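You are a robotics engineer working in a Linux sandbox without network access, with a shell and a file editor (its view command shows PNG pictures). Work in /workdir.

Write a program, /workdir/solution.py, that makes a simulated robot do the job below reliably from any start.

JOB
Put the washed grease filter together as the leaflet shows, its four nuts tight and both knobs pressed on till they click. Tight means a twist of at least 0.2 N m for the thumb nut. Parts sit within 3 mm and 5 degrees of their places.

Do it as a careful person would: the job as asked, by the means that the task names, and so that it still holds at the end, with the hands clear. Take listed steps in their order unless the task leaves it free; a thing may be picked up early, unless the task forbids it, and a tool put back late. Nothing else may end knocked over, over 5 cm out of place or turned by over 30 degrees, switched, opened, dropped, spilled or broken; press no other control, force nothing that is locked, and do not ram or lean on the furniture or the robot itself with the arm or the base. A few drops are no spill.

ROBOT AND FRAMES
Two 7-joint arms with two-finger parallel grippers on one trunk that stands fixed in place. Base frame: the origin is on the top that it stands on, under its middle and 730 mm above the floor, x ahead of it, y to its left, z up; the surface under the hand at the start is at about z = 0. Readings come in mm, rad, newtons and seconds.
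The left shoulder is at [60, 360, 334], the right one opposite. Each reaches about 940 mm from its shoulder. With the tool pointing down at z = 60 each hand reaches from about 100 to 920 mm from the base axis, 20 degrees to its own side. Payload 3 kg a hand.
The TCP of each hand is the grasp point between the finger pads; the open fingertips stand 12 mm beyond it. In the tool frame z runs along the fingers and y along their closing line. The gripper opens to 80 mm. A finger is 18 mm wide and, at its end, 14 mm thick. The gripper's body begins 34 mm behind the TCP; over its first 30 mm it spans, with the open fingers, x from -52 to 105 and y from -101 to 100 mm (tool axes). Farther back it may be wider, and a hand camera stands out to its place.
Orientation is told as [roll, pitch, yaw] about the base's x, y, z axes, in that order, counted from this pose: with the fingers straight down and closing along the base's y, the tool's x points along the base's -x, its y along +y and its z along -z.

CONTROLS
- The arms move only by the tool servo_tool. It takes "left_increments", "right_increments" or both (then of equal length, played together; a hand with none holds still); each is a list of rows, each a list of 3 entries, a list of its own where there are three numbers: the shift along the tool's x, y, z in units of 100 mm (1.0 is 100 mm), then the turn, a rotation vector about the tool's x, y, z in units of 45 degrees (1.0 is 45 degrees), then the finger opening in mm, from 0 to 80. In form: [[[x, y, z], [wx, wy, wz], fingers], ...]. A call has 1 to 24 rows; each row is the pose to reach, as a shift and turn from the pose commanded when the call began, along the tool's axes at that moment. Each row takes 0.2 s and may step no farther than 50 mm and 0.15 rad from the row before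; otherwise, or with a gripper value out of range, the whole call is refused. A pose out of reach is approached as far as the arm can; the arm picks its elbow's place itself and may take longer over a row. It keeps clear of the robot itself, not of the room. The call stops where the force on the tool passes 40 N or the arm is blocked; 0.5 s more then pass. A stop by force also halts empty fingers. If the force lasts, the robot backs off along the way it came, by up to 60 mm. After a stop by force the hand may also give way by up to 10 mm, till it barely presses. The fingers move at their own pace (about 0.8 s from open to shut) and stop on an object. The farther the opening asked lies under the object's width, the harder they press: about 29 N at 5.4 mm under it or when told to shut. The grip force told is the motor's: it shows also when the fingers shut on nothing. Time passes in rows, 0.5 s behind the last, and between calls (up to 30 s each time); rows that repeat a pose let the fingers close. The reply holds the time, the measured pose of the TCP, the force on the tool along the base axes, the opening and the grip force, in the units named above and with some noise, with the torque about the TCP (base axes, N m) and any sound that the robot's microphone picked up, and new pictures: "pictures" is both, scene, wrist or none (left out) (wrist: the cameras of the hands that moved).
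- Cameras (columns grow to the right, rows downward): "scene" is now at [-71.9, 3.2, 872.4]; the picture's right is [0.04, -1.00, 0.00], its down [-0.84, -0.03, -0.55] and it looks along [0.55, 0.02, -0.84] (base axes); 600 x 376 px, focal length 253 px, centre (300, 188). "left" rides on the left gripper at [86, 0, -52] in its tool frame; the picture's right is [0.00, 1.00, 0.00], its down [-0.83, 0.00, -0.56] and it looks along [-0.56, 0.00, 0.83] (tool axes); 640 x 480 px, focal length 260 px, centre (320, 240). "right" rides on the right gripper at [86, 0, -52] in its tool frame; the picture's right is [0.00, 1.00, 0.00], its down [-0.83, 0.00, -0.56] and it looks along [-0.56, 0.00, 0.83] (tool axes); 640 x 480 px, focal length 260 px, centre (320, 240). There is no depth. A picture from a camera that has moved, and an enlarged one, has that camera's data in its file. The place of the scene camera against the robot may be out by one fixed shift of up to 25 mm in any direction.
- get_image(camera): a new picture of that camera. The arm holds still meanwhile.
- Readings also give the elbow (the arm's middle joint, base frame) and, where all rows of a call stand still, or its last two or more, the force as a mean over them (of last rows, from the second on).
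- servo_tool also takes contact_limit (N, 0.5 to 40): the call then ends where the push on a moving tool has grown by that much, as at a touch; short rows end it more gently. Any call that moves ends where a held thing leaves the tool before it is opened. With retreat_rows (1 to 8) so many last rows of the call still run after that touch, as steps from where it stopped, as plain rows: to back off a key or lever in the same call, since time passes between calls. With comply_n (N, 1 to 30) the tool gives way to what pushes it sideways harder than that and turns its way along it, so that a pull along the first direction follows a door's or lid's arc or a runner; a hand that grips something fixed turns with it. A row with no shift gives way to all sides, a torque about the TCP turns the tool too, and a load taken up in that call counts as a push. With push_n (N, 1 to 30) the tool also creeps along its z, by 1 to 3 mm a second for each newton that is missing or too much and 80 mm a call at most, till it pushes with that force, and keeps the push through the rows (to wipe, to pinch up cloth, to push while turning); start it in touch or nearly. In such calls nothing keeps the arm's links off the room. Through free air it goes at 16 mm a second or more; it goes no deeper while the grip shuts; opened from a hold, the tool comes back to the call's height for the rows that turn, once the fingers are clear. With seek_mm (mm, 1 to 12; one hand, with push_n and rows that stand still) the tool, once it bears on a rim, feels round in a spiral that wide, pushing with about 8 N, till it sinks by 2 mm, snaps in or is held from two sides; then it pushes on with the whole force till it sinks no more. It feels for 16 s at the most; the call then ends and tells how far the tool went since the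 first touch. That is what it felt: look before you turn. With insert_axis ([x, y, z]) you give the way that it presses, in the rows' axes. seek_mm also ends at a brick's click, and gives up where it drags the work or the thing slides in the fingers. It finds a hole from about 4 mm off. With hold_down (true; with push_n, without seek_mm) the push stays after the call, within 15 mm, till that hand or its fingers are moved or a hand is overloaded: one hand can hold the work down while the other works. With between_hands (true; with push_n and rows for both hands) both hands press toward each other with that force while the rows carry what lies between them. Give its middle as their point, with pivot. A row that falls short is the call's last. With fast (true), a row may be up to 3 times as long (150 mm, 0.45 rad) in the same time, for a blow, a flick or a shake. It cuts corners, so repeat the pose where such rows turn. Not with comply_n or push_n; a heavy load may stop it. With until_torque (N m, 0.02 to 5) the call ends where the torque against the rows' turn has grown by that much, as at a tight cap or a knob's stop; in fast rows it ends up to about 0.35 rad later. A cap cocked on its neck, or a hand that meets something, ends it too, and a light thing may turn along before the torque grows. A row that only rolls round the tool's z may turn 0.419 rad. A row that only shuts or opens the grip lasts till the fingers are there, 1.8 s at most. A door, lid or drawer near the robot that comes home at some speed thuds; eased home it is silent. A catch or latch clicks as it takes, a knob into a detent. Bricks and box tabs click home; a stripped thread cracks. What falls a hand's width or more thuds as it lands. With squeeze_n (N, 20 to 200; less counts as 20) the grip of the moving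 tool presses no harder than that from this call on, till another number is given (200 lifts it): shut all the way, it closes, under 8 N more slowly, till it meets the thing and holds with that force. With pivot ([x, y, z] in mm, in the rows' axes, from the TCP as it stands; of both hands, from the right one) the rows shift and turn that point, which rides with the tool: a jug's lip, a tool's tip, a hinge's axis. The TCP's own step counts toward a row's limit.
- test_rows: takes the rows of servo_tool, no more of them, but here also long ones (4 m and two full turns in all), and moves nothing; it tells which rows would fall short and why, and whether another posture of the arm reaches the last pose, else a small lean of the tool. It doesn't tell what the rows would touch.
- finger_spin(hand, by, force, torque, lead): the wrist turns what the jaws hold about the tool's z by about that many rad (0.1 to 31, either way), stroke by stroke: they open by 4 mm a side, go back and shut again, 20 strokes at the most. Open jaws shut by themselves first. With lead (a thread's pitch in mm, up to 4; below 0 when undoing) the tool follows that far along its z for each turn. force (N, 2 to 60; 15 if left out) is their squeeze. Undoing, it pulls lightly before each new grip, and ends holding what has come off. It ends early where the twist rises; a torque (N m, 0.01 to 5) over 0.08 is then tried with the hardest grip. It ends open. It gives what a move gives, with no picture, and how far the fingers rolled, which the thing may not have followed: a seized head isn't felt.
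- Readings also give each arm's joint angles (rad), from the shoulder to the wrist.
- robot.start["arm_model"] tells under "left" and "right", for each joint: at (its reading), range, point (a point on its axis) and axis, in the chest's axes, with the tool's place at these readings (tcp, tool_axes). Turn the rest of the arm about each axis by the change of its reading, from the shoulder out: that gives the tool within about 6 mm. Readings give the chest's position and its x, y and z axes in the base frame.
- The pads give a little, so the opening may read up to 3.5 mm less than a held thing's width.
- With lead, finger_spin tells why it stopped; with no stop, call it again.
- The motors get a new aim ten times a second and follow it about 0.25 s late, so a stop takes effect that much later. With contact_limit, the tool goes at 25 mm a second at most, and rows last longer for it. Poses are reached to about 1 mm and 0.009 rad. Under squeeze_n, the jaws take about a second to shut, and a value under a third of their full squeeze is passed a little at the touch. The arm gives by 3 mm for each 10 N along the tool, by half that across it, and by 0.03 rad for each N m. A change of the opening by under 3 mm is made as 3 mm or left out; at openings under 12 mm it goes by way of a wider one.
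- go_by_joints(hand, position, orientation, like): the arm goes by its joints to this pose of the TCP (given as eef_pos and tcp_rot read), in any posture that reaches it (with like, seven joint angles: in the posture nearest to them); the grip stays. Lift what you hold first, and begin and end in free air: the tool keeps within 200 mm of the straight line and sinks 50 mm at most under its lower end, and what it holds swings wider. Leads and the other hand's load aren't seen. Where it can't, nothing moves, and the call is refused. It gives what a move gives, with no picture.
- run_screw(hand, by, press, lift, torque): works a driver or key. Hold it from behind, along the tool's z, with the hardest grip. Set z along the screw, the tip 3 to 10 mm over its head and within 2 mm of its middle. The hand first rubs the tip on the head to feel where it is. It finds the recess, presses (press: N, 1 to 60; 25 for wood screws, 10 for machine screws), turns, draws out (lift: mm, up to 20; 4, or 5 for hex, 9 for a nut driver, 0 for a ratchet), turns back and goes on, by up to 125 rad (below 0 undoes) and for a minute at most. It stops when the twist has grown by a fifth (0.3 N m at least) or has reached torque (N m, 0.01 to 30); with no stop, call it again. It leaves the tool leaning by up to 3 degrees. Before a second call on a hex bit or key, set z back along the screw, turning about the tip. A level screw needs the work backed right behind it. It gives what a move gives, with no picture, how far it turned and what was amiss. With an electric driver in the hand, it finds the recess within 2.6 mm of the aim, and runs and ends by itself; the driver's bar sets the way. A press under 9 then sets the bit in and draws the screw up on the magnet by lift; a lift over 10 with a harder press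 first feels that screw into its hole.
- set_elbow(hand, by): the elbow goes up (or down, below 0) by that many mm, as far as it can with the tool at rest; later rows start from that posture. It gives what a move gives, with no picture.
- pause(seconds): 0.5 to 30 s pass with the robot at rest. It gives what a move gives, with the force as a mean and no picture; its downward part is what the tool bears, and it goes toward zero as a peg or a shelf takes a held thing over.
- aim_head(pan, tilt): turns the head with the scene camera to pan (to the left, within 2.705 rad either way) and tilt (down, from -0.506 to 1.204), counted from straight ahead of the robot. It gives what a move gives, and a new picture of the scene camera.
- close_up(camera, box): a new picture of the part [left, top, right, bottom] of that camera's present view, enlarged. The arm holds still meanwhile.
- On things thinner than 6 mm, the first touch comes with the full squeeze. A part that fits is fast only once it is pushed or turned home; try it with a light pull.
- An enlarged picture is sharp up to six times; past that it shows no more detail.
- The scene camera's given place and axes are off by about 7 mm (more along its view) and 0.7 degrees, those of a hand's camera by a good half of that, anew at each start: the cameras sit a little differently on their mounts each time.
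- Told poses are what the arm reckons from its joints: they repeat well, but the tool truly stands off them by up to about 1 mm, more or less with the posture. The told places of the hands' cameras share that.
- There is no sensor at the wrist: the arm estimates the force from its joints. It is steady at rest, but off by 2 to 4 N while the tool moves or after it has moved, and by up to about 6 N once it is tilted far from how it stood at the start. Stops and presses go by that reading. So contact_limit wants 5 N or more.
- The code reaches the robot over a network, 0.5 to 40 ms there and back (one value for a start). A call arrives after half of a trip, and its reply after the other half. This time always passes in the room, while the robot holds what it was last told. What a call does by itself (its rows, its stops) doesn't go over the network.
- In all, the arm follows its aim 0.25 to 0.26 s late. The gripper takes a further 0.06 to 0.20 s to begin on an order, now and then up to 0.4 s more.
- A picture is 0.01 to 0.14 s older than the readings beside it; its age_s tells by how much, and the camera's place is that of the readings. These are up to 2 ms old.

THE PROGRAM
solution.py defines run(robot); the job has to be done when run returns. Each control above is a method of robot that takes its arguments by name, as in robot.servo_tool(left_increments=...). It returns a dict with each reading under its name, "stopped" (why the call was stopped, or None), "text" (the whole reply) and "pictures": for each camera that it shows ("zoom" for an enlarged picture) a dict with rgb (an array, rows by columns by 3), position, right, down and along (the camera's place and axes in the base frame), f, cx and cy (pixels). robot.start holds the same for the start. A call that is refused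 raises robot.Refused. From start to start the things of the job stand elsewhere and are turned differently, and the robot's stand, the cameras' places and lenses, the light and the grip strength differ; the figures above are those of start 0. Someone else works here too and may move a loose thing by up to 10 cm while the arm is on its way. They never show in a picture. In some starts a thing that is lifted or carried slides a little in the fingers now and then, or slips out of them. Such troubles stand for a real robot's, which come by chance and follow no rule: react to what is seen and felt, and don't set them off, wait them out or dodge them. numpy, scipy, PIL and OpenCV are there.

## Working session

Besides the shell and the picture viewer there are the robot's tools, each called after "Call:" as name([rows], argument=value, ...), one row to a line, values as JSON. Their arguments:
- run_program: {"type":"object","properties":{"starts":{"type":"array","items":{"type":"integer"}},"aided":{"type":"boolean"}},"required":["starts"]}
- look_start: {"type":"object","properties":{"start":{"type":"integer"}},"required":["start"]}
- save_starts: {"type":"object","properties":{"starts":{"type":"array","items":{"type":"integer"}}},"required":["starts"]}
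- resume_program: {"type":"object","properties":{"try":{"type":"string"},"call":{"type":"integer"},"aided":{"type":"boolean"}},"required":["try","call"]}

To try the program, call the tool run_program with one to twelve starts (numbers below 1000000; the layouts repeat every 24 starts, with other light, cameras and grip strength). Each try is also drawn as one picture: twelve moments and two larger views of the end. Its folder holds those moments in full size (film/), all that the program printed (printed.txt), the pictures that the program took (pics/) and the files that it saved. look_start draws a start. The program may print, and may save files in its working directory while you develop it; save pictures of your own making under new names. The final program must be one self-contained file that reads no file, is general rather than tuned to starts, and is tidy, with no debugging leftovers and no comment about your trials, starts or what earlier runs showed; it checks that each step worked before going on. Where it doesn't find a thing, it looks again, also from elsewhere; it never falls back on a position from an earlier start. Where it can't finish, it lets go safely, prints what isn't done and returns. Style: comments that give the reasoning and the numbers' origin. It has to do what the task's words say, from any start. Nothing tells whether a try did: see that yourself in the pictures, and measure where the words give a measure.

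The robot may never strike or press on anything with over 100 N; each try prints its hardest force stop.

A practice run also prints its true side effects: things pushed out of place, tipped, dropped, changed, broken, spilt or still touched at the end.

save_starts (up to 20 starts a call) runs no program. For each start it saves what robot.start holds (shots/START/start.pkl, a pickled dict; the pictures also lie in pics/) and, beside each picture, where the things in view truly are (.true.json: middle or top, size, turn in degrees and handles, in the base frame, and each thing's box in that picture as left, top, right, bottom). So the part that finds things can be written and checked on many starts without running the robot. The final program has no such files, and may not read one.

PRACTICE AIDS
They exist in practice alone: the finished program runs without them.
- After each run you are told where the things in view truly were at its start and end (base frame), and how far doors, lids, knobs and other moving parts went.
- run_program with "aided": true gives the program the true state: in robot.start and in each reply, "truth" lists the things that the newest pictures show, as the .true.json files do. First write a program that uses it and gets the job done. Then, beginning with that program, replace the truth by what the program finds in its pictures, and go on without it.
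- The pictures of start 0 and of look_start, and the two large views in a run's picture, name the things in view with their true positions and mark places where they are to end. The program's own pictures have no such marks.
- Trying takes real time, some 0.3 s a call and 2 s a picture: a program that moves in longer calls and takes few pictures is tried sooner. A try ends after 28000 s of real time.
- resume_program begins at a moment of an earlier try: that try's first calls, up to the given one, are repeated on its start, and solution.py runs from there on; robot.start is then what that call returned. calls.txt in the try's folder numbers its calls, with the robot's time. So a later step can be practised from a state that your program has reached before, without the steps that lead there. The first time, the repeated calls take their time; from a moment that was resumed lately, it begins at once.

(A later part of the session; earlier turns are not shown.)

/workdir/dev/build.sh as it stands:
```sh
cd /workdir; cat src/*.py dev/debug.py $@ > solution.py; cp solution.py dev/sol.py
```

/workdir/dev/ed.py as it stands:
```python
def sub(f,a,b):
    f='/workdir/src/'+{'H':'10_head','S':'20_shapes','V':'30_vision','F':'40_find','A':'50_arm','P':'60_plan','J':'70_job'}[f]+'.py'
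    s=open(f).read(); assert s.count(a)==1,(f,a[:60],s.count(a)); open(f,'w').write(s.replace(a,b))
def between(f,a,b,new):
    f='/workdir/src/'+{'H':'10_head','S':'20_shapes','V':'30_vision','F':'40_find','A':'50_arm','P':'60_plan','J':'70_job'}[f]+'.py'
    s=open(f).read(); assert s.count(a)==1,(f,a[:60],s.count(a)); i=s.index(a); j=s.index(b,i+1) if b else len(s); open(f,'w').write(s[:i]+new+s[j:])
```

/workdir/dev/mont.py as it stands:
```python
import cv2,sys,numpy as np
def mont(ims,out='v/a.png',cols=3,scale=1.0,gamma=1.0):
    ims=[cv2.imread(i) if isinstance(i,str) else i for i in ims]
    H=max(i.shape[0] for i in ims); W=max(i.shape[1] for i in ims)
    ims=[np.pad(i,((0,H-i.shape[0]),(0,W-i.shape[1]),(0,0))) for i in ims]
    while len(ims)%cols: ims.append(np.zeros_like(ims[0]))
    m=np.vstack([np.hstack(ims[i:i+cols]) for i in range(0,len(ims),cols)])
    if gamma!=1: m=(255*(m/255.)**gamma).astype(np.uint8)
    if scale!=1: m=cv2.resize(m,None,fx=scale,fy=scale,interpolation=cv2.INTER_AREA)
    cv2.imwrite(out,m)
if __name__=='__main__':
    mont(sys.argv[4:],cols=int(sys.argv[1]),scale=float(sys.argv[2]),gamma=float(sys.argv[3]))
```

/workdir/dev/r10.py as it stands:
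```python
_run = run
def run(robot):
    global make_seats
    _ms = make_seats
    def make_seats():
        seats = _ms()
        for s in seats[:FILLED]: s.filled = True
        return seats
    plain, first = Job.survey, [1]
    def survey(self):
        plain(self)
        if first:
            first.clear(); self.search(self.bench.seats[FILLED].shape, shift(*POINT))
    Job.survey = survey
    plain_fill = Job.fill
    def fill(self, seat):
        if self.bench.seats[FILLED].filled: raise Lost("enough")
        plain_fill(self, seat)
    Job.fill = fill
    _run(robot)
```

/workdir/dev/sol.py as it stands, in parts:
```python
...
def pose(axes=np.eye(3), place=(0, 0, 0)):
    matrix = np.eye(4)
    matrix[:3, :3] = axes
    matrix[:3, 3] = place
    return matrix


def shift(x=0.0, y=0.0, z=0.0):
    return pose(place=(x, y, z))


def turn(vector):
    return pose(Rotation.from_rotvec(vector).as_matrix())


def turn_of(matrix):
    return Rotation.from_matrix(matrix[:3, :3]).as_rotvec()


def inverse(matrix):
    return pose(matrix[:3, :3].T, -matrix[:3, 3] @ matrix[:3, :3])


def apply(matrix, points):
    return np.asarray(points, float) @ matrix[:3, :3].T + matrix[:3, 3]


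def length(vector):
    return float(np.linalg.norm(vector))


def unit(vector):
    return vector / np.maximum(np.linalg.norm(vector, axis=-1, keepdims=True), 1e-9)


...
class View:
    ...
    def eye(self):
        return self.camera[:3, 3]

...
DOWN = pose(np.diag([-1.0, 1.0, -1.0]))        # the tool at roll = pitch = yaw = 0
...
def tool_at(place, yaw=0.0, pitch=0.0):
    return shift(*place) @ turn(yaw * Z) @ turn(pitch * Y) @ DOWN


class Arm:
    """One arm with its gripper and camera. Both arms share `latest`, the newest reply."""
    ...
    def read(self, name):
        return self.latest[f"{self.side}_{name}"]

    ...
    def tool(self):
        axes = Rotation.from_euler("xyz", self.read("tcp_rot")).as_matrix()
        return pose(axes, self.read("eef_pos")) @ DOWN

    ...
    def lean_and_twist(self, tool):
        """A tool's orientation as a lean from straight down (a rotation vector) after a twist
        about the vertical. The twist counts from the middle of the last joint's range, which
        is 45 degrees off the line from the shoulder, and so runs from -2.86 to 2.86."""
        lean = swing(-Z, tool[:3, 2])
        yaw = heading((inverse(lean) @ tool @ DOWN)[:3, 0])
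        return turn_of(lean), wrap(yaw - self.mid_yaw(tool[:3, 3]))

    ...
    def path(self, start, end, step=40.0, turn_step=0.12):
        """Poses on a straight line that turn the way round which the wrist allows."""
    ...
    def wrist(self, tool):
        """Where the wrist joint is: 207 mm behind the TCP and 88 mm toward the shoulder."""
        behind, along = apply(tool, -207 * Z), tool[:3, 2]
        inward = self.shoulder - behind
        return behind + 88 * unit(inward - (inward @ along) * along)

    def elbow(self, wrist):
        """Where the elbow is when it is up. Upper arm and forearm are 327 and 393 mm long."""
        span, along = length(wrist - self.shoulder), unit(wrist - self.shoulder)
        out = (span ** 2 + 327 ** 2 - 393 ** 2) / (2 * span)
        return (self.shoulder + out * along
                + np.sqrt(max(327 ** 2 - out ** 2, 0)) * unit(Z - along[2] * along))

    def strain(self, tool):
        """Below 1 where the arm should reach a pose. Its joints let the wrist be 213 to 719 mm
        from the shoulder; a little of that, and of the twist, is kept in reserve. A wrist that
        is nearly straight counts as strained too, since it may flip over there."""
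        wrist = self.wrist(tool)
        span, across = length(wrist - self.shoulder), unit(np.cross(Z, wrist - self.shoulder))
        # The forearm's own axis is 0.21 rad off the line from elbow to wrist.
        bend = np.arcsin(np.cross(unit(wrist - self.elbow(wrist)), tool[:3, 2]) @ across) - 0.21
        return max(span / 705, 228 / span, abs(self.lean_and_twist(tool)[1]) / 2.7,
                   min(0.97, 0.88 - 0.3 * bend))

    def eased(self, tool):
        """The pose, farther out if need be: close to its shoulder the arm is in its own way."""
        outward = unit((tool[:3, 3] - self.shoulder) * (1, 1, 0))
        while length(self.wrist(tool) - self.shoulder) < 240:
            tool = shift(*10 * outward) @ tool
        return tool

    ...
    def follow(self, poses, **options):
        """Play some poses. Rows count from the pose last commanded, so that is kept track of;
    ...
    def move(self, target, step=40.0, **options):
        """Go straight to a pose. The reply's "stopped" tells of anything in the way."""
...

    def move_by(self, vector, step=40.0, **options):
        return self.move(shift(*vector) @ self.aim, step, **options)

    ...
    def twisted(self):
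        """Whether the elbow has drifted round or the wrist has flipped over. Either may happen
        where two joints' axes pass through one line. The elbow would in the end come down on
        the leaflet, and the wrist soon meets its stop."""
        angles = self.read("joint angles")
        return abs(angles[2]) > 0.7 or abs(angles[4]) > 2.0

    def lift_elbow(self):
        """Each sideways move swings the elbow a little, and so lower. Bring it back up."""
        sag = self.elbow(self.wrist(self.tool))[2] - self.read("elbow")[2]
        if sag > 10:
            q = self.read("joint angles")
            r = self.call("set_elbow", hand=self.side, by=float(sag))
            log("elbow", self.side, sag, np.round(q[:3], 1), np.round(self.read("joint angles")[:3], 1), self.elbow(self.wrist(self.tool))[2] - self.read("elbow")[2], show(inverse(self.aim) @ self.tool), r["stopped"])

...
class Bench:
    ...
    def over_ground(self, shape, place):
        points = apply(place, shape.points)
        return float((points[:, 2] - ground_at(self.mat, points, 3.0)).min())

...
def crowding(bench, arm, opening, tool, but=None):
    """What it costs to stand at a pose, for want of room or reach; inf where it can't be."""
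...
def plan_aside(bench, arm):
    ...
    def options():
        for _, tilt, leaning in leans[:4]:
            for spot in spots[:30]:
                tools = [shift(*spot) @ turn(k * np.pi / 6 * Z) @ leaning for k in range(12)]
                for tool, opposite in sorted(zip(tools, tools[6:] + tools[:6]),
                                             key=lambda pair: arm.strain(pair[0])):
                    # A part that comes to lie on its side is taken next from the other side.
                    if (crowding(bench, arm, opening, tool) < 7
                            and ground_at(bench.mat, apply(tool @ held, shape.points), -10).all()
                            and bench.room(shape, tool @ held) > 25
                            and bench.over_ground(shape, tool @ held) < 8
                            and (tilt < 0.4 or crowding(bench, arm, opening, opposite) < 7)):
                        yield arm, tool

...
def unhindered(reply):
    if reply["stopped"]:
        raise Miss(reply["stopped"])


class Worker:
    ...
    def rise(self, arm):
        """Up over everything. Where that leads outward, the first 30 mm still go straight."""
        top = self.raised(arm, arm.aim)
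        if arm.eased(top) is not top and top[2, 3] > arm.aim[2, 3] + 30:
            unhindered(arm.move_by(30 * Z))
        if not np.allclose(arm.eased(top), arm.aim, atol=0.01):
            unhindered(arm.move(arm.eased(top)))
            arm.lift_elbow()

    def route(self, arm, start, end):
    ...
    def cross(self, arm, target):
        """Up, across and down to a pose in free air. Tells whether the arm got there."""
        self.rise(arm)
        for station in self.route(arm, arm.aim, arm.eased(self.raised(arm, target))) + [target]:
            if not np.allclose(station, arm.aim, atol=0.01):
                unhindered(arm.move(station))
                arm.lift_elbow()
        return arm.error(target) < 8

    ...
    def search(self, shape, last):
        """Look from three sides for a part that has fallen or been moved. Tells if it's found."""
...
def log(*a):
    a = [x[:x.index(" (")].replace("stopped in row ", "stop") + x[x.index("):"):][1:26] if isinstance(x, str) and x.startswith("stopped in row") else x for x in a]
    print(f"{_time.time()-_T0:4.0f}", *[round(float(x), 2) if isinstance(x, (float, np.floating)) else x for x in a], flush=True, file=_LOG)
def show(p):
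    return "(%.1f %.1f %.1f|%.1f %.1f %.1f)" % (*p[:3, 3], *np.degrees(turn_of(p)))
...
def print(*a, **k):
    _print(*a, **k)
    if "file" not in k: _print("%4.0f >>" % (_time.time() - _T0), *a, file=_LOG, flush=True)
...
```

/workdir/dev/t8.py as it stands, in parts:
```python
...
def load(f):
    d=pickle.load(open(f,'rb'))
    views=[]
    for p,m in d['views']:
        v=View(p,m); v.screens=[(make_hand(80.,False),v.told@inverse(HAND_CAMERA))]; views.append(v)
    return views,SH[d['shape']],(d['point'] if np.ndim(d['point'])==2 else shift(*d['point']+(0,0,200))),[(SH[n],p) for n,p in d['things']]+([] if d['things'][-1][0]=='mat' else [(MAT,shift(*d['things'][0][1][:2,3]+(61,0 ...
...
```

View /workdir/v/a.png

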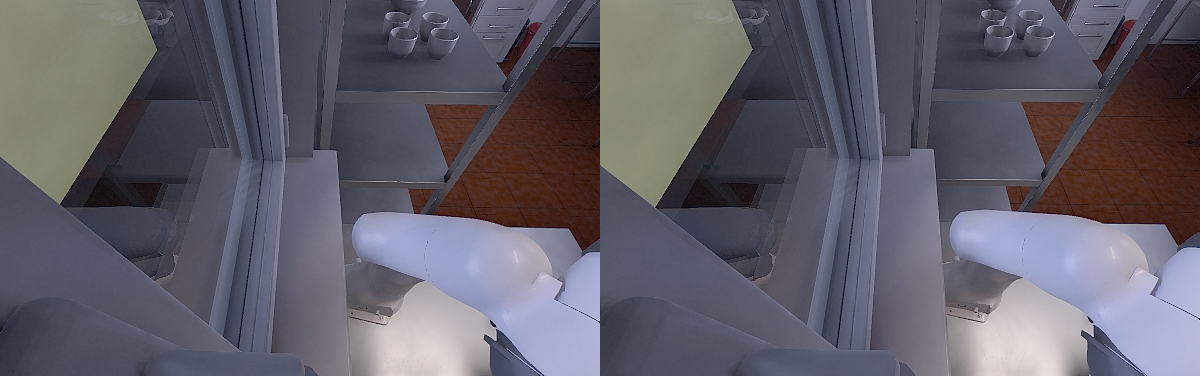

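```bash
cd /workdir/dev; cat > t12.py <<'E'
from util import *
import pickle
st=pickle.load(open('/workdir/shots/0/start.pkl','rb'))
print(st['arm_model']['left'] if len(str(st['arm_model']['left']))<1800 else str(st['arm_model']['left'])[:1800])
arm=Arm(None,'left',st)
def bend(tool):
    w=arm.wrist(tool); across=unit(np.cross(Z,w-arm.shoulder))
    return np.arcsin(np.cross(unit(w-arm.elbow(w)),tool[:3,2])@across)-.21, length(w-arm.shoulder)
for z in (22,90,170):
  for p in (0.25,0,-.25,-.6):
    print(z,p,' '.join('%d:%.2f/%d'%(r,*bend(tool_at((60+r,360,z),0,p))) for r in (260,290,320,360,400,450,500,550,600,700)))
E
python3 t12.py; grep -h "elbow " ../runs/0[23]*/log.txt | sed 's/k[0-9]* //g' | awk '{gsub(/\[ */,"["); print $3,$4,$5,$6,$7}' | sort -t'[' -k2 -g | (head -8; echo ...; tail -12)
```

```text
{'at': [0.19583, -0.037, 0.0857, 2.23385, 0.00401, 0.94318, 0.28013], 'range': [[-2.86234, 2.86234], [-1.72788, 1.72788], [-2.86234, 2.86234], [0.10472, 3.03687], [-2.86234, 2.86234], [-0.57596, 3.12414], [-3.64774, 2.07694]], 'point': [[60.0, 360.0, 0.0], [60.0, 360.0, 0.0], [48.5, 362.3, 315.8], [127.7, 339.4, 318.9], [473.2, 240.0, 160.7], [473.2, 240.0, 160.7], [557.9, 215.7, 53.8]], 'axis': [[0.0, 0.0, -1.0], [0.1946, 0.9809, 0.0], [0.0363, -0.0072, -0.9993], [0.2778, 0.9606, 0.0032], [-0.7789, 0.2233, 0.586], [0.2756, 0.9613, -0.0001], [-0.0013, 0.0005, 1.0]], 'slides': [False, False, False, False, False, False, False], 'tcp': [558.1, 215.6, -46.2], 'tool_axes': [[-1.0, -0.001, -0.0013], [-0.001, 1.0, -0.0005], [0.0013, -0.0005, -1.0]]}
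22 0.25 260:0.25/243 290:0.31/271 320:0.36/299 360:0.43/338 400:0.49/376 450:0.58/425 500:0.67/474 550:0.77/523 600:0.87/573 700:1.14/671
22 0 260:-0.17/201 290:-0.10/227 320:-0.04/254 360:0.04/291 400:0.11/329 450:0.20/376 500:0.29/425 550:0.39/473 600:0.48/522 700:0.71/620
22 -0.25 260:-0.68/181 290:-0.59/203 320:-0.50/226 360:-0.40/260 400:-0.31/295 450:-0.20/340 500:-0.11/387 550:-0.01/434 600:0.09/482 700:0.31/579
22 -0.6 260:-1.44/203 290:-1.31/215 320:-1.19/231 360:-1.06/255 400:-0.93/284 450:-0.80/322 500:-0.68/364 550:-0.57/407 600:-0.46/452 700:-0.23/544
90 0.25 260:0.53/226 290:0.55/256 320:0.58/286 360:0.62/326 400:0.66/366 450:0.73/416 500:0.80/466 550:0.88/516 600:0.98/566 700:1.23/666
90 0 260:0.18/175 290:0.20/205 320:0.22/234 360:0.26/274 400:0.31/314 450:0.37/363 500:0.44/413 550:0.51/463 600:0.60/513 700:0.80/613
90 -0.25 260:-0.29/139 290:-0.25/166 320:-0.21/194 360:-0.15/232 400:-0.10/271 450:-0.03/320 500:0.05/369 550:0.13/418 600:0.21/468 700:0.40/567
90 -0.6 260:-1.21/141 290:-1.07/158 320:-0.96/179 360:-0.85/210 400:-0.75/243 450:-0.64/288 500:-0.54/333 550:-0.44/380 600:-0.34/428 700:-0.15/525
170 0.25 260:0.88/233 290:0.86/262 320:0.86/291 360:0.87/331 400:0.89/370 450:0.92/420 500:0.98/469 550:1.04/519 600:1.12/568 700:1.35/668
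170 0 260:0.64/177 290:0.59/206 320:0.56/235 360:0.55/275 400:0.56/314 450:0.59/364 500:0.63/414 550:0.69/463 600:0.75/513 700:0.93/613
170 -0.25 260:0.36/124 290:0.26/154 320:0.22/184 360:0.19/224 400:0.20/263 450:0.22/313 500:0.26/363 550:0.31/413 600:0.38/463 700:0.54/563
170 -0.6 260:-0.36/82 290:-0.45/109 320:-0.46/137 360:-0.45/175 400:-0.42/214 450:-0.37/263 500:-0.31/313 550:-0.25/363 600:-0.18/412 700:-0.02/512
0.45 86 (0.6 1.5 0.2|0.3
0.48 260 (-1.2 0.5 -0.1|0.2
0.5 151 (0.7 -0.5 -0.1|0.0
0.52 147 (-0.2 -0.1 -0.2|-0.0
0.53 138 (-0.8 -0.5 0.8|0.1
0.54 231 (0.3 0.7 0.4|-0.0
0.54 324 (0.2 0.5 0.2|-0.2
0.54 72 (-2.3 1.4 1.5|-0.1
...
right 20.91 [1.3 0.5 -0.9]
left 12.99 [1.4 -0.3 -1.8]
left 49.46 [1.4 0.6 -1.6]
right 10.59 [1.4 0.5 -0.6]
left 32.17 [1.5 0.6 -0.9]
right 15.52 [1.5 0.5 -0.7]
left 23.82 [1.6 0.4 -1.9]
right 11.8 [1.6 0.5 -0.7]
left 13.7 [1.7 -0.3 -1.6]
left 32.02 [1.7 -0.5 -1.6]
left 33.89 [1.7 0.6 -1.
right 31.69 [1.8 0.6 -0.9]
```

```bash
cd /workdir; ls shots | tr '\n' ' '; python3 dev/mont.py 4 0.55 0.6 $(for s in 0 1 2 3 4 5 6 7 8 9 10 11; do ls shots/$s/pics/*scene.png | head -1; done); python3 - <<'E'
import json,glob
for s in range(12):
    for f in glob.glob(f'/workdir/shots/{s}/pics/*scene.true.json'):
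        t=[x for x in json.load(open(f))['things'] if 'frame' in x['name'] or 'board' in x['name']]
        print(s,[(x['name'],x['centre']) for x in t])
d=json.load(open('/workdir/runs/036_start27/pics/476_scene.json')); print(d)
E
```

```text
0 1 10 11 2 24 25 26 27 28 29 3 30 31 32 33 34 35 4 5 6 7 8 9 0 [('filter frame', [452.0, 25.0, 37.0])]
1 [('filter frame', [437.0, 18.0, 37.0])]
2 [('filter frame', [440.0, 10.0, 37.0])]
3 [('filter frame', [499.0, -154.0, 37.0])]
4 [('filter frame', [490.0, -140.0, 37.0])]
5 [('filter frame', [445.0, 29.0, 37.0])]
6 [('filter frame', [449.0, 3.0, 37.0])]
7 [('filter frame', [445.0, 22.0, 37.0])]
8 [('filter frame', [435.0, -87.0, 37.0])]
9 [('filter frame', [449.0, 40.0, 37.0])]
10 [('filter frame', [431.0, 13.0, 37.0])]
11 [('filter frame', [446.0, 13.0, 37.0])]
{'position': [-160.9, 93.4, 878.2], 'right': [0.9999, 0.013, -0.0004], 'down': [0.0102, -0.8017, -0.5976], 'along': [-0.0081, 0.5976, -0.8018], 'f': 285.0, 'cx': 300.0, 'cy': 188.0, 'age_s': 0.039}
```

View /workdir/v/a.png

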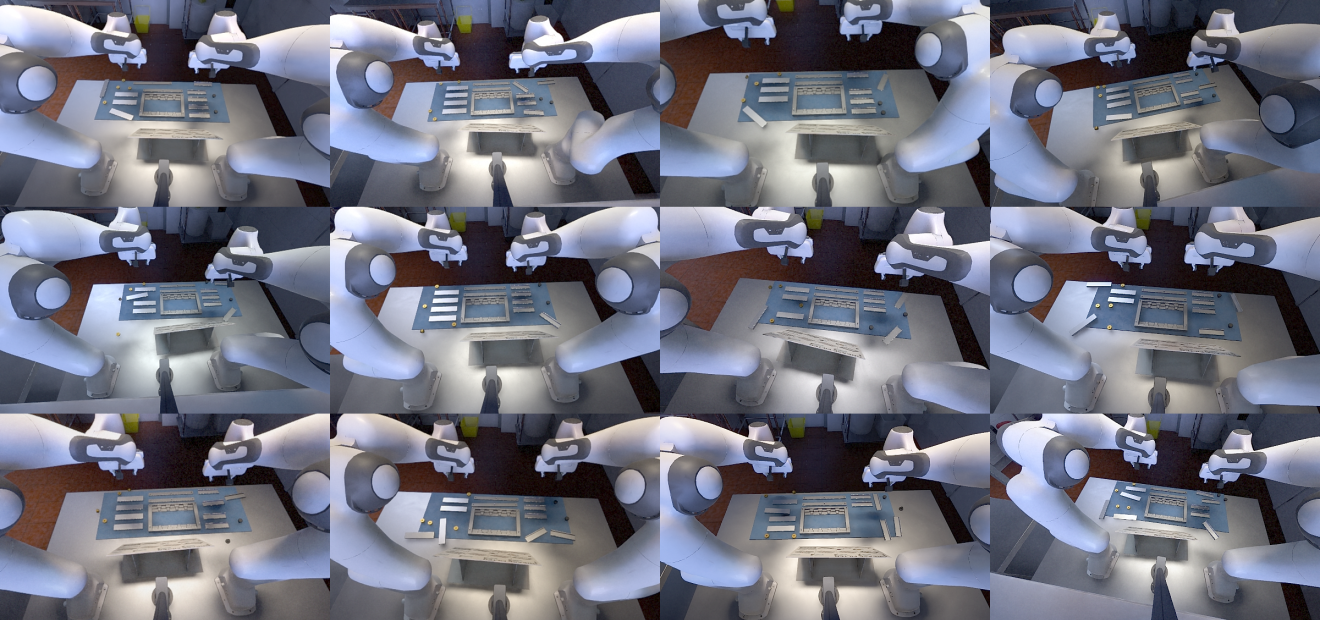

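```bash
cd /workdir; for f in runs/02[5-9]*/log.txt runs/03[0-5]*/log.txt; do sed 's/k[0-9]* //g' $f | awk -v f=$f '{l=$0; gsub(/\[ */,"[",l); split(l,a," ")} a[2]=="elbow" && a[5]~/^\[-?1\.[2-9]/ {print f, "\n    " substr(p2,1,110) "\n    " substr(p,1,110) "\n    " substr($0,1,80)} {p2=p; p=$0}'; done | head -90
```

```text
runs/029_start10/log.txt 
     251 inspect short baffle 0.84 (581.5 -351.2 7.5|0.5 0.5 0.5) was (581.7 -351.6 7.4|0.5 0.3 0.4)
     257 shut 1.7 38.9 (-0.0 -0.1 -0.3|-0.1 0.1 -0.2)
     271 elbow right 31.69 [ 1.8  0.6 -0.9] [ 1.3  0.4 -0.4] 5.27 (0.8 -0.3 0.2|-0.0
runs/029_start10/log.txt 
    1399 stroke 6.18 True 25.1 [-3.3, -1.5, 1.5] [504.3 154.8  66.7] stop4: the torque grew by the 
    1405 confirm thumb nut 0.58 (0.9 1.0 1.0|-0.3 0.0 0.0) frame 0.8
    1416 elbow left 89.98 [ 1.2  1.  -1.2] [ 0.9  0.7 -0.6] 25.09 (0.3 -1.1 -0.1|0.0
runs/029_start10/log.txt 
    1729 stroke 6.06 True 25.1 [-0.1, -2.7, 1.0] [ 504.6 -127.2   69.2] stop3: the torque grew by the 
    1736 confirm thumb nut 0.52 (0.1 -1.2 1.6|-0.4 -0.3 -0.0) frame 0.64
    1742 elbow left 12.99 [ 1.4 -0.3 -1.8] [ 1.6 -0.2 -2. ] 3.87 (0.9 1.1 1.5|0.2 -0
runs/029_start6/log.txt 
    1054 stroke 6.09 True 24.7 [1.1, -0.5, -0.2] [ 375.2 -139.2   66.9] stop8: the torque grew by the 
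    1063 stroke 6.16 True 24.7 [-0.5, 1.3, 0.8] [ 374.1 -138.8   67.1] stop4: the torque grew by the 
    1071 elbow right 11.87 [-1.3  0.3  2. ] [-1.5  0.2  2.3] 4.93 (-0.1 0.7 0.1|0.0 
runs/029_start6/log.txt 
    1071 elbow right 11.87 [-1.3  0.3  2. ] [-1.5  0.2  2.3] 4.93 (-0.1 0.7 0.1|0.0 0.0 -0.3) None
    1072 confirm thumb nut 0.67 (0.9 0.1 0.5|0.3 0.6 -0.0) frame 0.86
    1077 elbow right 12.68 [-1.4  0.3  1.5] [-1.3  0.2  1.4] 3.66 (1.1 -0.6 0.5|0.1 
runs/029_start9/log.txt 
     499 seated None [-0.8, -0.2, 3.5] (-0.8 0.6 0.1|0.2 0.5 -0.7)
     506 confirm long baffle 0.74 (-1.2 0.1 -0.2|0.0 0.8 0.0) frame 0.7
     516 elbow left 23.82 [ 1.6  0.4 -1.9] [ 2.1  0.2 -2.4] 4.81 (0.0 1.1 0.4|-0.0 0
runs/029_start9/log.txt 
     522 inspect long baffle 0.49 (345.1 477.6 7.3|-11.2 -7.0 93.1) was (344.5 477.8 7.8|-10.5 -6.2 92.4)
     522 >> Trying again: a long baffle doesn't lie as it was thought to.
     529 elbow left 49.46 [ 1.4  0.6 -1.6] [ 1.3  0.2 -1.4] 3.66 (0.2 0.4 0.1|-0.1 0
runs/030_start25/log.txt 
     999 seated stop6: the force on the tool c [0.2, -0.8, 0.0] (-5.1 -0.3 17.5|0.5 16.4 -0.9)
    1004 >> Trying again: the short baffle has slid too far in the fingers.
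    1008 elbow right 11.8 [ 1.6  0.5 -0.7] [ 1.4  0.5 -0.5] 5.45 (0.3 -0.3 -0.7|0.2 
runs/030_start26/log.txt 
    2664 inspect thumb nut 0.63 (650.3 10.3 13.5|-0.0 -47.6 -0.1) was (638.9 9.9 10.3|-0.8 0.9 -90.1)
    2665 picleft False (1.7 0.0 14.9|-4.1 -0.0 -179.9) 39.0
    2672 elbow left 26.72 [ 1.2  0.8 -0.8] [ 1.   0.7 -0.5] 3.44 (-0.1 0.5 -0.0|0.1 
runs/030_start28/log.txt 
     542 inspect short baffle 0.84 (616.3 -397.7 8.3|0.1 -0.4 90.0) was (616.3 -397.5 7.7|0.0 -0.7 89.9)
     550 shut 1.9 31.7 (-0.3 -1.1 0.4|0.2 -0.2 0.1)
     559 elbow right 11.57 [ 1.3  0.4 -0.6] [ 1.1  0.4 -0.4] 4.69 (0.7 0.5 0.2|-0.3 
runs/033_start24/log.txt 
    1350 elbow left 11.35 [0.2 0.8 0.6] [0.3 0.8 0.5] 4.45 (1.4 0.5 -1.3|-0.0 -0.1 -0.1) None
    1352 load 0.53 (-14.9 -1.5 2.1|-0.5 0.3 0.1) in hand (-17.0 -1.4 3.1| gap 37.8
    1363 elbow right 169.32 [-1.5  1.3  1.2] [-1.5  1.3  1.2] 168.44 (0.2 0.2 0.0|-0
runs/035_start27/log.txt 
    1003 aside (488.2 125.7 24.6|7.9 -29.3 29.3) part (487.4 125.0 22.8|-102.1 31.8 -61.2)
    1010 >> Trying again: stopped in row 17 (left hand): the arm was blocked (upper arm on something outside); the
    1013 elbow left 33.89 [ 1.7  0.6 -1. ] [ 1.7  0.5 -1. ] 31.62 (2.0 -1.7 -0.4|0.1
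runs/035_start27/log.txt 
    1032 >> While starting over: stopped in row 2 (left hand): the arm was blocked; the commanded pose is now the 
    1036 >> Trying again: stopped in row 2 (left hand): the arm was blocked (upper arm on something outside); the 
    1039 elbow left 13.7 [ 1.7 -0.3 -1.6] [ 1.8 -0.2 -1.7] 4.7 (-0.3 -0.2 0.0|0.1 0.
runs/035_start31/log.txt 
     303 inspect short baffle 0.79 (637.7 -235.3 7.8|-0.8 -0.8 90.1) was (637.8 -235.5 7.8|-0.8 -1.0 90.0)
     311 shut 1.8 45.4 (0.1 0.6 0.5|-0.1 -0.0 0.5)
     320 elbow right 15.52 [ 1.5  0.5 -0.7] [ 1.3  0.4 -0.4] 4.09 (-0.0 -0.2 0.5|0.0
runs/035_start33/log.txt 
     900 inspect long baffle 0.84 (345.5 477.7 3.9|-10.5 -10.9 92.7) was (345.1 478.1 4.3|-10.3 -10.8 92.7)
     906 shut 35.5 35.8 (0.5 0.1 -0.3|0.1 -0.1 -0.0)
     919 elbow left 32.17 [ 1.5  0.6 -0.9] [ 1.   0.4 -0.4] 4.56 (2.0 0.4 -1.0|-0.2 
runs/035_start33/log.txt 
     937 seated None [1.1, -0.2, 3.2] (-0.4 0.7 0.5|-0.2 1.0 0.1)
     944 confirm long baffle 0.64 (1.2 -0.8 1.2|-0.2 -0.1 0.2) frame 0.52
     950 elbow left 21.0 [ 1.2  0.6 -0.7] [ 0.9  0.5 -0.3] 4.12 (0.5 -0.2 0.4|-0.2 -
runs/035_start33/log.txt 
    1718 stroke 6.25 True 24.8 [1.7, -2.1, 0.8] [522.3 182.1  67.1] stop3: the torque grew by the 
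    1725 confirm thumb nut 0.58 (-0.4 1.0 -0.3|0.6 0.6 -0.0) frame 0.66
    1730 elbow left 32.02 [ 1.7 -0.5 -1.6] [ 1.8 -0.2 -1.7] 4.91 (-0.8 -0.2 0.1|0.0 
runs/035_start35/log.txt 
     332 >> Trying again: the short baffle doesn't go in.
     334 aside (475.9 -231.8 26.7|-15.7 27.2 58.6) part (453.7 -236.0 8.7|0.9 0.9 59.5)
     346 elbow right 20.91 [ 1.3  0.5 -0.9] [ 0.9  0.4 -0.5] 3.92 (0.2 0.3 -1.4|-0.4
runs/035_start35/log.txt 
     485 inspect short baffle 0.78 (649.6 -283.9 7.8|-1.1 -1.1 82.5) was (649.9 -283.7 7.8|-1.2 -1.3 82.5)
     492 shut 2.0 34.4 (-0.6 -0.5 -0.7|-0.4 0.1 0.3)
     500 elbow right 10.59 [ 1.4  0.5 -0.6] [ 1.2  0.4 -0.4] 4.64 (-1.0 0.5 0.0|0.1 
```

```bash
cd /workdir; cat > /tmp/e.py <<'E'
from ed import *
between("A","    def strain(self, tool):","    def eased(self, tool):",'''    def bend(self, tool):
        """How far the wrist is bent down from straight. The forearm's own axis is 0.21 rad off
        the line from elbow to wrist."""
        wrist = self.wrist(tool)
        across = unit(np.cross(Z, wrist - self.shoulder))
        return np.arcsin(np.cross(unit(wrist - self.elbow(wrist)), tool[:3, 2]) @ across) - 0.21

    def strain(self, tool):
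        """Below 1 where the arm should reach a pose. Its joints let the wrist be 213 to 719 mm
        from the shoulder; a little of that, and of the twist, is kept in reserve. A wrist that
        is nearly straight counts as strained too, since it may flip over or swing the elbow."""
        span = length(self.wrist(tool) - self.shoulder)
        return max(span / 705, 228 / span, abs(self.lean_and_twist(tool)[1]) / 2.7,
                   min(0.97, 0.88 - 0.3 * self.bend(tool)))

''')
sub("A","    def move_by(self, vector",'''    def fly(self, target):
        """Go through free air in legs, and bring the elbow back up after each. Turned by a right
        angle, the shoulder sticks out behind the robot, where there may be a wall; so the legs
        get shorter as its joint, at up to 0.12 rad a row, comes near that."""
        left = np.inf
        while True:
            poses = self.path(self.aim, target)
            count = max(2, int((1.35 - abs(self.read("joint angles")[0])) / 0.12))
            reply = self.follow(poses[:count])
            if not reply["stopped"]:
                self.lift_elbow()
            if reply["stopped"] or not count < len(poses) < left:
                return reply
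            left = len(poses)

    def move_by(self, vector''')
sub("A","        if sag > 10:\n","        if sag > (10 if abs(self.read(\"joint angles\")[0]) < 1.2 else 6):\n")
sub("A","""        if reply["stopped"] and "40 N\"""","""        if abs(self.read("joint angles")[0]) > 1.35: log("Q1", self.side, control, np.round(self.read("joint angles"), 1), show(self.tool @ DOWN))
        if reply["stopped"] and "40 N\"""")
sub("J","""            unhindered(arm.move(arm.eased(top)))
            arm.lift_elbow()
""","""            unhindered(arm.fly(arm.eased(top)))
""")
sub("J","""                unhindered(arm.move(station))
                arm.lift_elbow()
""","""                unhindered(arm.fly(station))
""")
sub("P","""                    if (crowding(bench, arm, opening, tool) < 7
""","""                    if (all(arm.bend(way) > 0.15 and crowding(bench, arm, opening, way) < 7
                            for way in ([tool] if tilt < 0.4 else [tool, opposite]))
""")
sub("P","""                            and bench.over_ground(shape, tool @ held) < 8
                            and (tilt < 0.4 or crowding(bench, arm, opening, opposite) < 7)):""","""                            and bench.over_ground(shape, tool @ held) < 8):""")
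E
PYTHONPATH=dev python3 /tmp/e.py; cat > dev/n.py <<'E'
_run2 = run
def run(robot):
    global FILLED, POINT
    FILLED, POINT = 12, (649, 115, 13)
    _run2(robot)
E
sh dev/build.sh dev/r10.py dev/n.py; sed -n 395,412p runs/035_start27/calls.txt | tr '\n' ';'; ls runs/035_start35/*.pkl; python3 - <<'E'
import re
L=[l.split() for l in open('/workdir/runs/035_start35/calls.txt')]
for i,l in enumerate(L):
    if 400<i<470: print(' '.join(l).replace('servo_tool','s').replace('close_up','c'),end='; ')
E
```

```text
395 523.2 s close_up;396 524.0 s servo_tool;397 524.7 s servo_tool;398 525.4 s servo_tool;399 528.5 s servo_tool;400 529.6 s servo_tool;401 530.6 s servo_tool;402 531.7 s servo_tool;403 533.0 s servo_tool;404 535.7 s servo_tool;405 535.7 s close_up;406 537.1 s servo_tool;407 537.1 s close_up;408 538.4 s servo_tool;409 538.4 s close_up;410 546.1 s test_rows;411 550.0 s servo_tool;412 550.0 s close_up;runs/035_start35/search058.pkl
runs/035_start35/search083.pkl
runs/035_start35/search123.pkl
runs/035_start35/search144.pkl
runs/035_start35/search159.pkl
runs/035_start35/search174.pkl
runs/035_start35/search189.pkl
runs/035_start35/search207.pkl
runs/035_start35/search222.pkl
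runs/035_start35/search237.pkl
runs/035_start35/search252.pkl
runs/035_start35/search267.pkl
402 564.0 s s; 403 567.5 s s; 404 569.0 s s; 405 569.0 s c; 406 570.2 s s; 407 571.0 s s; 408 571.0 s c; 409 571.8 s s; 410 572.5 s s; 411 573.2 s s; 412 576.9 s s; 413 576.9 s c; 414 578.6 s s; 415 579.5 s s; 416 579.5 s c; 417 580.2 s s; 418 581.3 s s; 419 581.3 s c; 420 582.6 s test_rows; 421 585.9 s s; 422 585.9 s c; 423 587.0 s test_rows; 424 587.9 s s; 425 587.9 s c; 426 589.2 s s; 427 592.9 s s; 428 593.0 s c; 429 594.3 s s; 430 594.3 s c; 431 595.6 s s; 432 595.6 s c; 433 625.6 s test_rows; 434 629.4 s s; 435 629.4 s c; 436 630.3 s test_rows; 437 631.2 s s; 438 631.2 s c; 439 632.1 s s; 440 632.8 s s; 441 633.5 s s; 442 636.5 s s; 443 637.6 s s; 444 638.6 s s; 445 640.2 s s; 446 640.2 s c; 447 640.2 s c; 448 641.5 s s; 449 642.5 s s; 450 642.5 s c; 451 642.5 s c; 452 643.3 s s; 453 644.0 s s; 454 645.5 s s; 455 651.7 s s; 456 653.2 s s; 457 653.2 s c; 458 653.3 s c; 459 654.5 s s; 460 655.2 s s; 461 659.9 s test_rows; 462 660.6 s s; 463 661.8 s s; 464 663.1 s s; 465 663.6 s test_rows; 466 665.6 s s; 467 665.6 s c; 468 666.3 s test_rows; 469 667.2 s s; 470 667.2 s c; 
```

Call:
resume_program(try="035_start27", call=409)

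```text
start 27: the program ran to its end; ended at 641 s after 137 calls; force stops 0; side effects: none; picture: runs/037_start27/film.png
truly, at the start (base frame, mm): filter frame middle [499.0, -154.0, 37.0], turned 90.0 degrees; short baffle middle [693.0, -411.0, 16.0], turned -180.0 degrees; short baffle middle [627.0, -411.0, 16.0], turned -180.0 degrees; short baffle middle [534.0, -573.0, 16.0], turned 1.0 degrees; short baffle middle [495.0, -412.0, 16.0], turned -180.0 degrees; short baffle middle [429.0, -413.0, 16.0], turned -180.0 degrees; long baffle middle [657.0, 119.0, 16.0], turned -180.0 degrees; long baffle middle [587.0, 119.0, 16.0], turned -180.0 degrees; long baffle middle [517.0, 118.0, 16.0], turned -180.0 degrees; long baffle middle [412.0, 127.0, 16.0], turned 173.0 degrees; clamp bar middle [694.0, -153.0, 18.0], turned 90.0 degrees; clamp bar middle [638.0, -153.0, 18.0], turned 90.0 degrees; lifting knob middle [670.0, -532.0, 20.0], turned 63.0 degrees; lifting knob middle [435.0, -575.0, 20.0], turned -126.0 degrees; thumb nut middle [707.0, 266.0, 16.0], turned -163.0 degrees; thumb nut middle [367.0, 280.0, 13.0], turned 4.0 degrees
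truly, at the end (base frame, mm): filter frame middle [499.0, -154.0, 37.0], turned 90.0 degrees; short baffle middle [499.0, -98.0, 24.0], turned -90.0 degrees; short baffle middle [500.0, -210.0, 24.0], turned -89.0 degrees; short baffle middle [499.0, -153.0, 24.0], turned 90.0 degrees; short baffle middle [500.0, -265.0, 24.0], turned -90.0 degrees; short baffle middle [498.0, -42.0, 24.0], turned 91.0 degrees; long baffle middle [499.0, -126.0, 32.0], turned 91.0 degrees; long baffle middle [498.0, -71.0, 32.0], turned -90.0 degrees; long baffle middle [500.0, -238.0, 32.0], turned -90.0 degrees; long baffle middle [498.0, -182.0, 32.0], turned -89.0 degrees; clamp bar middle [572.0, -154.0, 50.0], turned 90.0 degrees; clamp bar middle [425.0, -155.0, 50.0], turned 90.0 degrees; lifting knob middle [670.0, -532.0, 20.0], turned 63.0 degrees; lifting knob middle [435.0, -575.0, 20.0], turned -126.0 degrees; thumb nut middle [707.0, 266.0, 16.0], turned -163.0 degrees; thumb nut middle [459.0, 130.0, 21.0], turned -28.0 degrees
commanded pose is now the measured one.
While starting over: stopped in row 1 (left hand): the arm was blocked (upper arm on something outside); the commanded pose is now the measured one.
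While starting over: stopped in row 1 (left hand): the arm was blocked (upper arm on something outside); the commanded pose is now the measured one.
Trying again: stopped in row 1 (left hand): the arm was blocked (upper arm on something outside); the commanded pose is now the measured one.
While starting over: stopped in row 1 (left hand): the arm was blocked (upper arm on something outside); the commanded pose is now the measured one.
While starting over: stopped in row 1 (left hand): the arm was blocked (upper arm on something outside); the commanded pose is now the measured one.
Trying again: stopped in row 1 (left hand): the arm was blocked (upper arm on something outside); the commanded pose is now the measured one.
While starting over: stopped in row 1 (left hand): the arm was blocked (upper arm on something outside); the commanded pose is now the measured one.
While starting over: stopped in row 1 (left hand): the arm was blocked (upper arm on something outside); the commanded pose is now the measured one.
Trying again: stopped in row 1 (left hand): the arm was blocked (upper arm on something outside); the commanded pose is now the measured one.
While starting over: stopped in row 1 (left hand): the arm was blocked (upper arm on something outside); the commanded pose is now the measured one.
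While starting over: stopped in row 1 (left hand): the arm was blocked (upper arm on something outside); the commanded pose is now the measured one.
Trying again: stopped in row 1 (left hand): the arm was blocked (upper arm on something outside); the commanded pose is now the measured one.
While starting over: stopped in row 1 (left hand): the arm was blocked (upper arm on something outside); the commanded pose is now the measured one.
While starting over: stopped in row 1 (left hand): the arm was blocked (upper arm on something outside); the commanded pose is now the measured one.
Giving up: a thumb nut doesn't get to its place.
While clearing away: stopped in row 2 (left hand): the arm was blocked (upper arm on something outside); the commanded pose is now the measured one.
While clearing away: stopped in row 1 (left hand): the arm was blocked (upper arm on something outside); the commanded pose is now the measured one.
Not done: thumb nut, thumb nut, thumb nut, knob, knob.
```

```bash
cd /workdir; sed 's/k[0-9]* //g' runs/037_start27/log.txt | cut -c1-190 | head -50
```

```text
 651 parts k0.8(433 -577) k0.8(669 -534) t0.7(649 111) t0.2(744 218)
 666 parts k0.8(433 -577) k0.8(669 -534) t0.8(706 267) t0.7(649 111) t0.5(364 279)
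 694 fallen [(0.72, 76, 58, False, '(649 114 14)', 'roll -3')]
 700 inspect thumb nut 0.9 (648.9 114.4 24.8|179.9 -1.7 1.1) was (648.8 111.7 24.1|-178.5 -0.6 -2.6)
 701 picleft False (0.8 -2.1 0.1|117.5 -80.1 54.8) 39.0
 702 inspect thumb nut 0.94 (649.2 114.7 25.3|178.8 -1.9 -1.1) was (649.0 114.4 24.8|180.0 -1.7 0.0)
 707 shut 25.1 26.7 (0.3 -0.3 -0.1|0.0 0.1 -0.1)
 709 load 0.91 (0.0 -0.3 -0.4|-0.1 -0.5 -0.1) in hand (1.6 -0.3 1.3|11 gap 25.1
 713 aside (452.7 125.5 24.7|15.7 -27.2 58.6) part (452.6 124.7 22.7|-101.9 7.5 -37.4)
 717 Q1 left servo_tool [ 1.4  0.4 -0.8  2.4 -0.1  0.4  1.8] (481.9 123.5 98.6|8.1 -16.4 60.8)
 718 elbow left 8.4 [ 1.4  0.4 -0.8] [ 1.2  0.3 -0.6] 4.44 (0.6 0.9 -1.0|-0.2 0.3 -0.2) None
 720 Q1 left servo_tool [ 1.7  0.4 -1.   2.5 -0.3  0.5  2.1] (451.8 124.5 98.9|15.8 -26.9 58.9)
 721 Q1 left set_elbow [ 1.7  0.4 -1.   2.5 -0.3  0.5  2.1] (451.8 124.4 98.9|15.8 -26.9 58.9)
 721 elbow left 15.62 [ 1.7  0.4 -1. ] [ 1.7  0.4 -1. ] 15.6 (0.8 0.3 -1.3|-0.3 0.2 -0.2) None
 722 Q1 left servo_tool [ 1.6  0.7 -0.9  2.5 -0.   0.4  1.9] (451.5 125.0 38.9|15.8 -26.9 58.9)
 723 Q1 left set_elbow [ 1.5  0.6 -0.8  2.4 -0.2  0.4  2. ] (451.3 124.9 39.4|15.8 -26.9 58.9)
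 723 elbow left 35.16 [ 1.6  0.7 -0.9] [ 1.5  0.6 -0.8] 23.5 (0.7 1.0 -1.2|-0.3 0.2 -0.2) None
 724 Q1 left servo_tool [ 1.5  0.6 -0.8  2.4 -0.2  0.4  2. ] (452.5 125.7 38.2|15.7 -26.9 58.4)
 727 Q1 left servo_tool [ 1.6  0.7 -0.8  2.4  0.1  0.4  1.8] (453.1 126.6 26.2|15.7 -26.9 58.4)
 728 Q1 left servo_tool [ 1.6  0.7 -0.8  2.4  0.1  0.4  1.8] (452.9 126.4 26.0|15.7 -26.9 58.4)
 729 Q1 left servo_tool [ 1.6  0.7 -0.8  2.4  0.1  0.4  1.8] (452.8 126.5 25.9|15.7 -26.9 58.4)
 729 >> Trying again: stopped in row 2 (left hand): the arm was blocked (upper arm on something outside); the commanded pose is now the measured one.
 731 Q1 left servo_tool [ 1.6  0.7 -0.8  2.4  0.1  0.4  1.8] (452.9 126.9 26.0|15.7 -26.9 58.4)
 731 >> While starting over: stopped in row 1 (left hand): the arm was blocked (upper arm on something outside); the commanded pose is now the measured one.
 732 Q1 left servo_tool [ 1.6  0.7 -0.8  2.4  0.1  0.4  1.8] (452.8 127.0 25.9|15.7 -26.9 58.4)
 732 >> While starting over: stopped in row 1 (left hand): the arm was blocked (upper arm on something outside); the commanded pose is now the measured one.
 733 Q1 left servo_tool [ 1.6  0.7 -0.8  2.4  0.1  0.4  1.8] (452.5 127.0 25.8|15.6 -26.8 58.5)
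 733 >> Trying again: stopped in row 1 (left hand): the arm was blocked (upper arm on something outside); the commanded pose is now the measured one.
 734 Q1 left servo_tool [ 1.6  0.7 -0.8  2.4  0.1  0.4  1.8] (452.4 127.1 25.7|15.6 -26.8 58.5)
 734 >> While starting over: stopped in row 1 (left hand): the arm was blocked (upper arm on something outside); the commanded pose is now the measured one.
 735 Q1 left servo_tool [ 1.6  0.7 -0.8  2.4  0.1  0.4  1.8] (452.3 127.4 25.6|15.6 -26.8 58.5)
 735 >> While starting over: stopped in row 1 (left hand): the arm was blocked (upper arm on something outside); the commanded pose is now the measured one.
 736 Q1 left servo_tool [ 1.6  0.7 -0.8  2.4  0.1  0.4  1.8] (452.2 127.5 25.5|15.6 -26.8 58.5)
 736 >> Trying again: stopped in row 1 (left hand): the arm was blocked (upper arm on something outside); the commanded pose is now the measured one.
 737 Q1 left servo_tool [ 1.6  0.7 -0.8  2.4  0.1  0.4  1.8] (452.2 127.9 25.7|15.6 -26.8 58.5)
 737 >> While starting over: stopped in row 1 (left hand): the arm was blocked (upper arm on something outside); the commanded pose is now the measured one.
 737 Q1 left servo_tool [ 1.6  0.7 -0.8  2.4  0.1  0.4  1.8] (452.0 128.0 25.6|15.6 -26.8 58.5)
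 737 >> While starting over: stopped in row 1 (left hand): the arm was blocked (upper arm on something outside); the commanded pose is now the measured one.
 742 Q1 left servo_tool [ 1.6  0.7 -0.8  2.4  0.1  0.4  1.8] (451.9 128.2 25.6|15.6 -26.8 58.5)
 742 >> Trying again: stopped in row 1 (left hand): the arm was blocked (upper arm on something outside); the commanded pose is now the measured one.
 742 Q1 left servo_tool [ 1.6  0.7 -0.8  2.4  0.1  0.4  1.8] (452.0 128.4 25.5|15.6 -26.8 58.5)
 742 >> While starting over: stopped in row 1 (left hand): the arm was blocked (upper arm on something outside); the commanded pose is now the measured one.
 743 Q1 left servo_tool [ 1.6  0.7 -0.8  2.4  0.1  0.4  1.8] (451.9 128.5 25.4|15.6 -26.8 58.5)
 743 >> While starting over: stopped in row 1 (left hand): the arm was blocked (upper arm on something outside); the commanded pose is now the measured one.
 744 Q1 left servo_tool [ 1.6  0.7 -0.8  2.4  0.1  0.4  1.8] (451.8 128.6 25.3|15.6 -26.8 58.5)
 744 >> Trying again: stopped in row 1 (left hand): the arm was blocked (upper arm on something outside); the commanded pose is now the measured one.
 745 Q1 left servo_tool [ 1.6  0.7 -0.8  2.4  0.1  0.4  1.8] (451.6 128.6 25.1|15.6 -26.8 58.5)
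 745 >> While starting over: stopped in row 1 (left hand): the arm was blocked (upper arm on something outside); the commanded pose is now the measured one.
 746 Q1 left servo_tool [ 1.6  0.7 -0.8  2.4  0.1  0.4  1.8] (451.7 129.3 25.1|15.7 -26.9 58.4)
 746 >> While starting over: stopped in row 1 (left hand): the arm was blocked (upper arm on something outside); the commanded pose is now the measured one.
```

```bash
cd /workdir/dev; cat > t13.py <<'E'
from util import *
import pickle,re
st=pickle.load(open('/workdir/shots/27/start.pkl','rb'))
M=st['arm_model']['left']; P=np.array(M['point'])+(0,0,334); A=unit(np.array(M['axis'])); Q0=np.array(M['at'])
T0=pose(Rotation.from_matrix(np.array(M['tool_axes']).T).as_matrix(),np.array(M['tcp'])+(0,0,334))
def fk(q):
    T=np.eye(4); ps=[];axs=[]
    for p,a,d in zip(P,A,q-Q0):
        ps.append(apply(T,p)); axs.append(T[:3,:3]@a)
        T=T@shift(*p)@turn(a*d)@shift(*-p)
    tool=T@T0; axs=np.array(axs); ps=np.array(ps)
    return tool,np.c_[np.cross(axs,tool[:3,3]-ps)/1000,axs].T,ps[3]
def step(q,goal,W=np.ones(7),damp=1e-4):
    for _ in range(10):
        tool,J,_=fk(q); e=np.r_[(goal-tool)[:3,3]/1000,turn_of(goal@inverse(tool))]
        Jw=J*W; q=q+W*(Jw.T@np.linalg.solve(Jw@Jw.T+damp*np.eye(6),e))*0.5
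    return q
rows=[]
for l in open('/workdir/runs/036_start27/log.txt'):
    m=re.search(r'\((.*)\|(.*)\) \[([^\]]*)\]',l)
    if m: rows.append((pose(Rotation.from_rotvec(np.radians(np.array(m[2].split(),float))).as_matrix(),np.array(m[1].split(),float))@DOWN,np.array(m[3].split(),float)))
if __name__=='__main__':
    q=rows[0][1]; print(show(inverse(fk(q)[0])@rows[0][0]))
    for (a,qa),(b,qb) in zip(rows,rows[1:]):
        q=step(q,b); J=fk((qa+qb)/2)[1]; n=np.linalg.svd(J)[2][-1]; n*=np.sign(n[0])
        print(qb,q,'null part %.3f'%(n@(qb-qa)),n)
E
python3 t13.py
```

```text
(0.7 -1.7 0.8|0.2 0.1 -0.1)
[ 0.35  0.64 -0.12  1.83  0.97  1.04  0.67] [ 0.35  0.64 -0.12  1.82  0.97  1.04  0.67] null part 0.002 [ 0.56  0.05 -0.67 -0.04  0.38  0.26 -0.15]
[ 0.43  0.55 -0.14  1.96  0.93  0.85  0.62] [ 0.43  0.55 -0.14  1.97  0.93  0.85  0.61] null part -0.001 [ 0.59  0.05 -0.66 -0.04  0.36  0.24 -0.16]
[ 0.51  0.48 -0.15  2.09  0.88  0.65  0.59] [ 0.52  0.48 -0.16  2.09  0.88  0.66  0.59] null part -0.008 [ 0.61  0.05 -0.65 -0.04  0.35  0.21 -0.18]
[ 0.61  0.43 -0.17  2.21  0.8   0.47  0.61] [ 0.61  0.43 -0.18  2.21  0.8   0.47  0.6 ] null part -0.002 [ 0.61  0.05 -0.63 -0.04  0.37  0.18 -0.22]
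[ 0.74  0.39 -0.24  2.31  0.65  0.3   0.7 ] [ 0.75  0.4  -0.25  2.31  0.66  0.3   0.69] null part -0.007 [ 0.6   0.06 -0.58 -0.05  0.44  0.15 -0.29]
[ 0.96  0.39 -0.41  2.41  0.44  0.17  0.87] [ 0.97  0.39 -0.42  2.41  0.46  0.17  0.86] null part -0.013 [ 0.53  0.08 -0.46 -0.06  0.56  0.11 -0.41]
[ 1.3   0.44 -0.7   2.49  0.27  0.11  1.06] [ 1.31  0.45 -0.71  2.49  0.28  0.11  1.05] null part -0.019 [ 0.37  0.11 -0.26 -0.05  0.7   0.07 -0.53]
[ 1.62  0.56 -0.94  2.54  0.2   0.1   1.16] [ 1.62  0.56 -0.94  2.54  0.21  0.1   1.15] null part -0.008 [ 0.22  0.13 -0.08 -0.04  0.77  0.04 -0.58]
[ 1.64  0.58 -0.96  2.54  0.2   0.1   1.16] [ 1.64  0.58 -0.95  2.54  0.21  0.1   1.15] null part 0.006 [ 0.16  0.13 -0.02 -0.03  0.78  0.04 -0.59]
```

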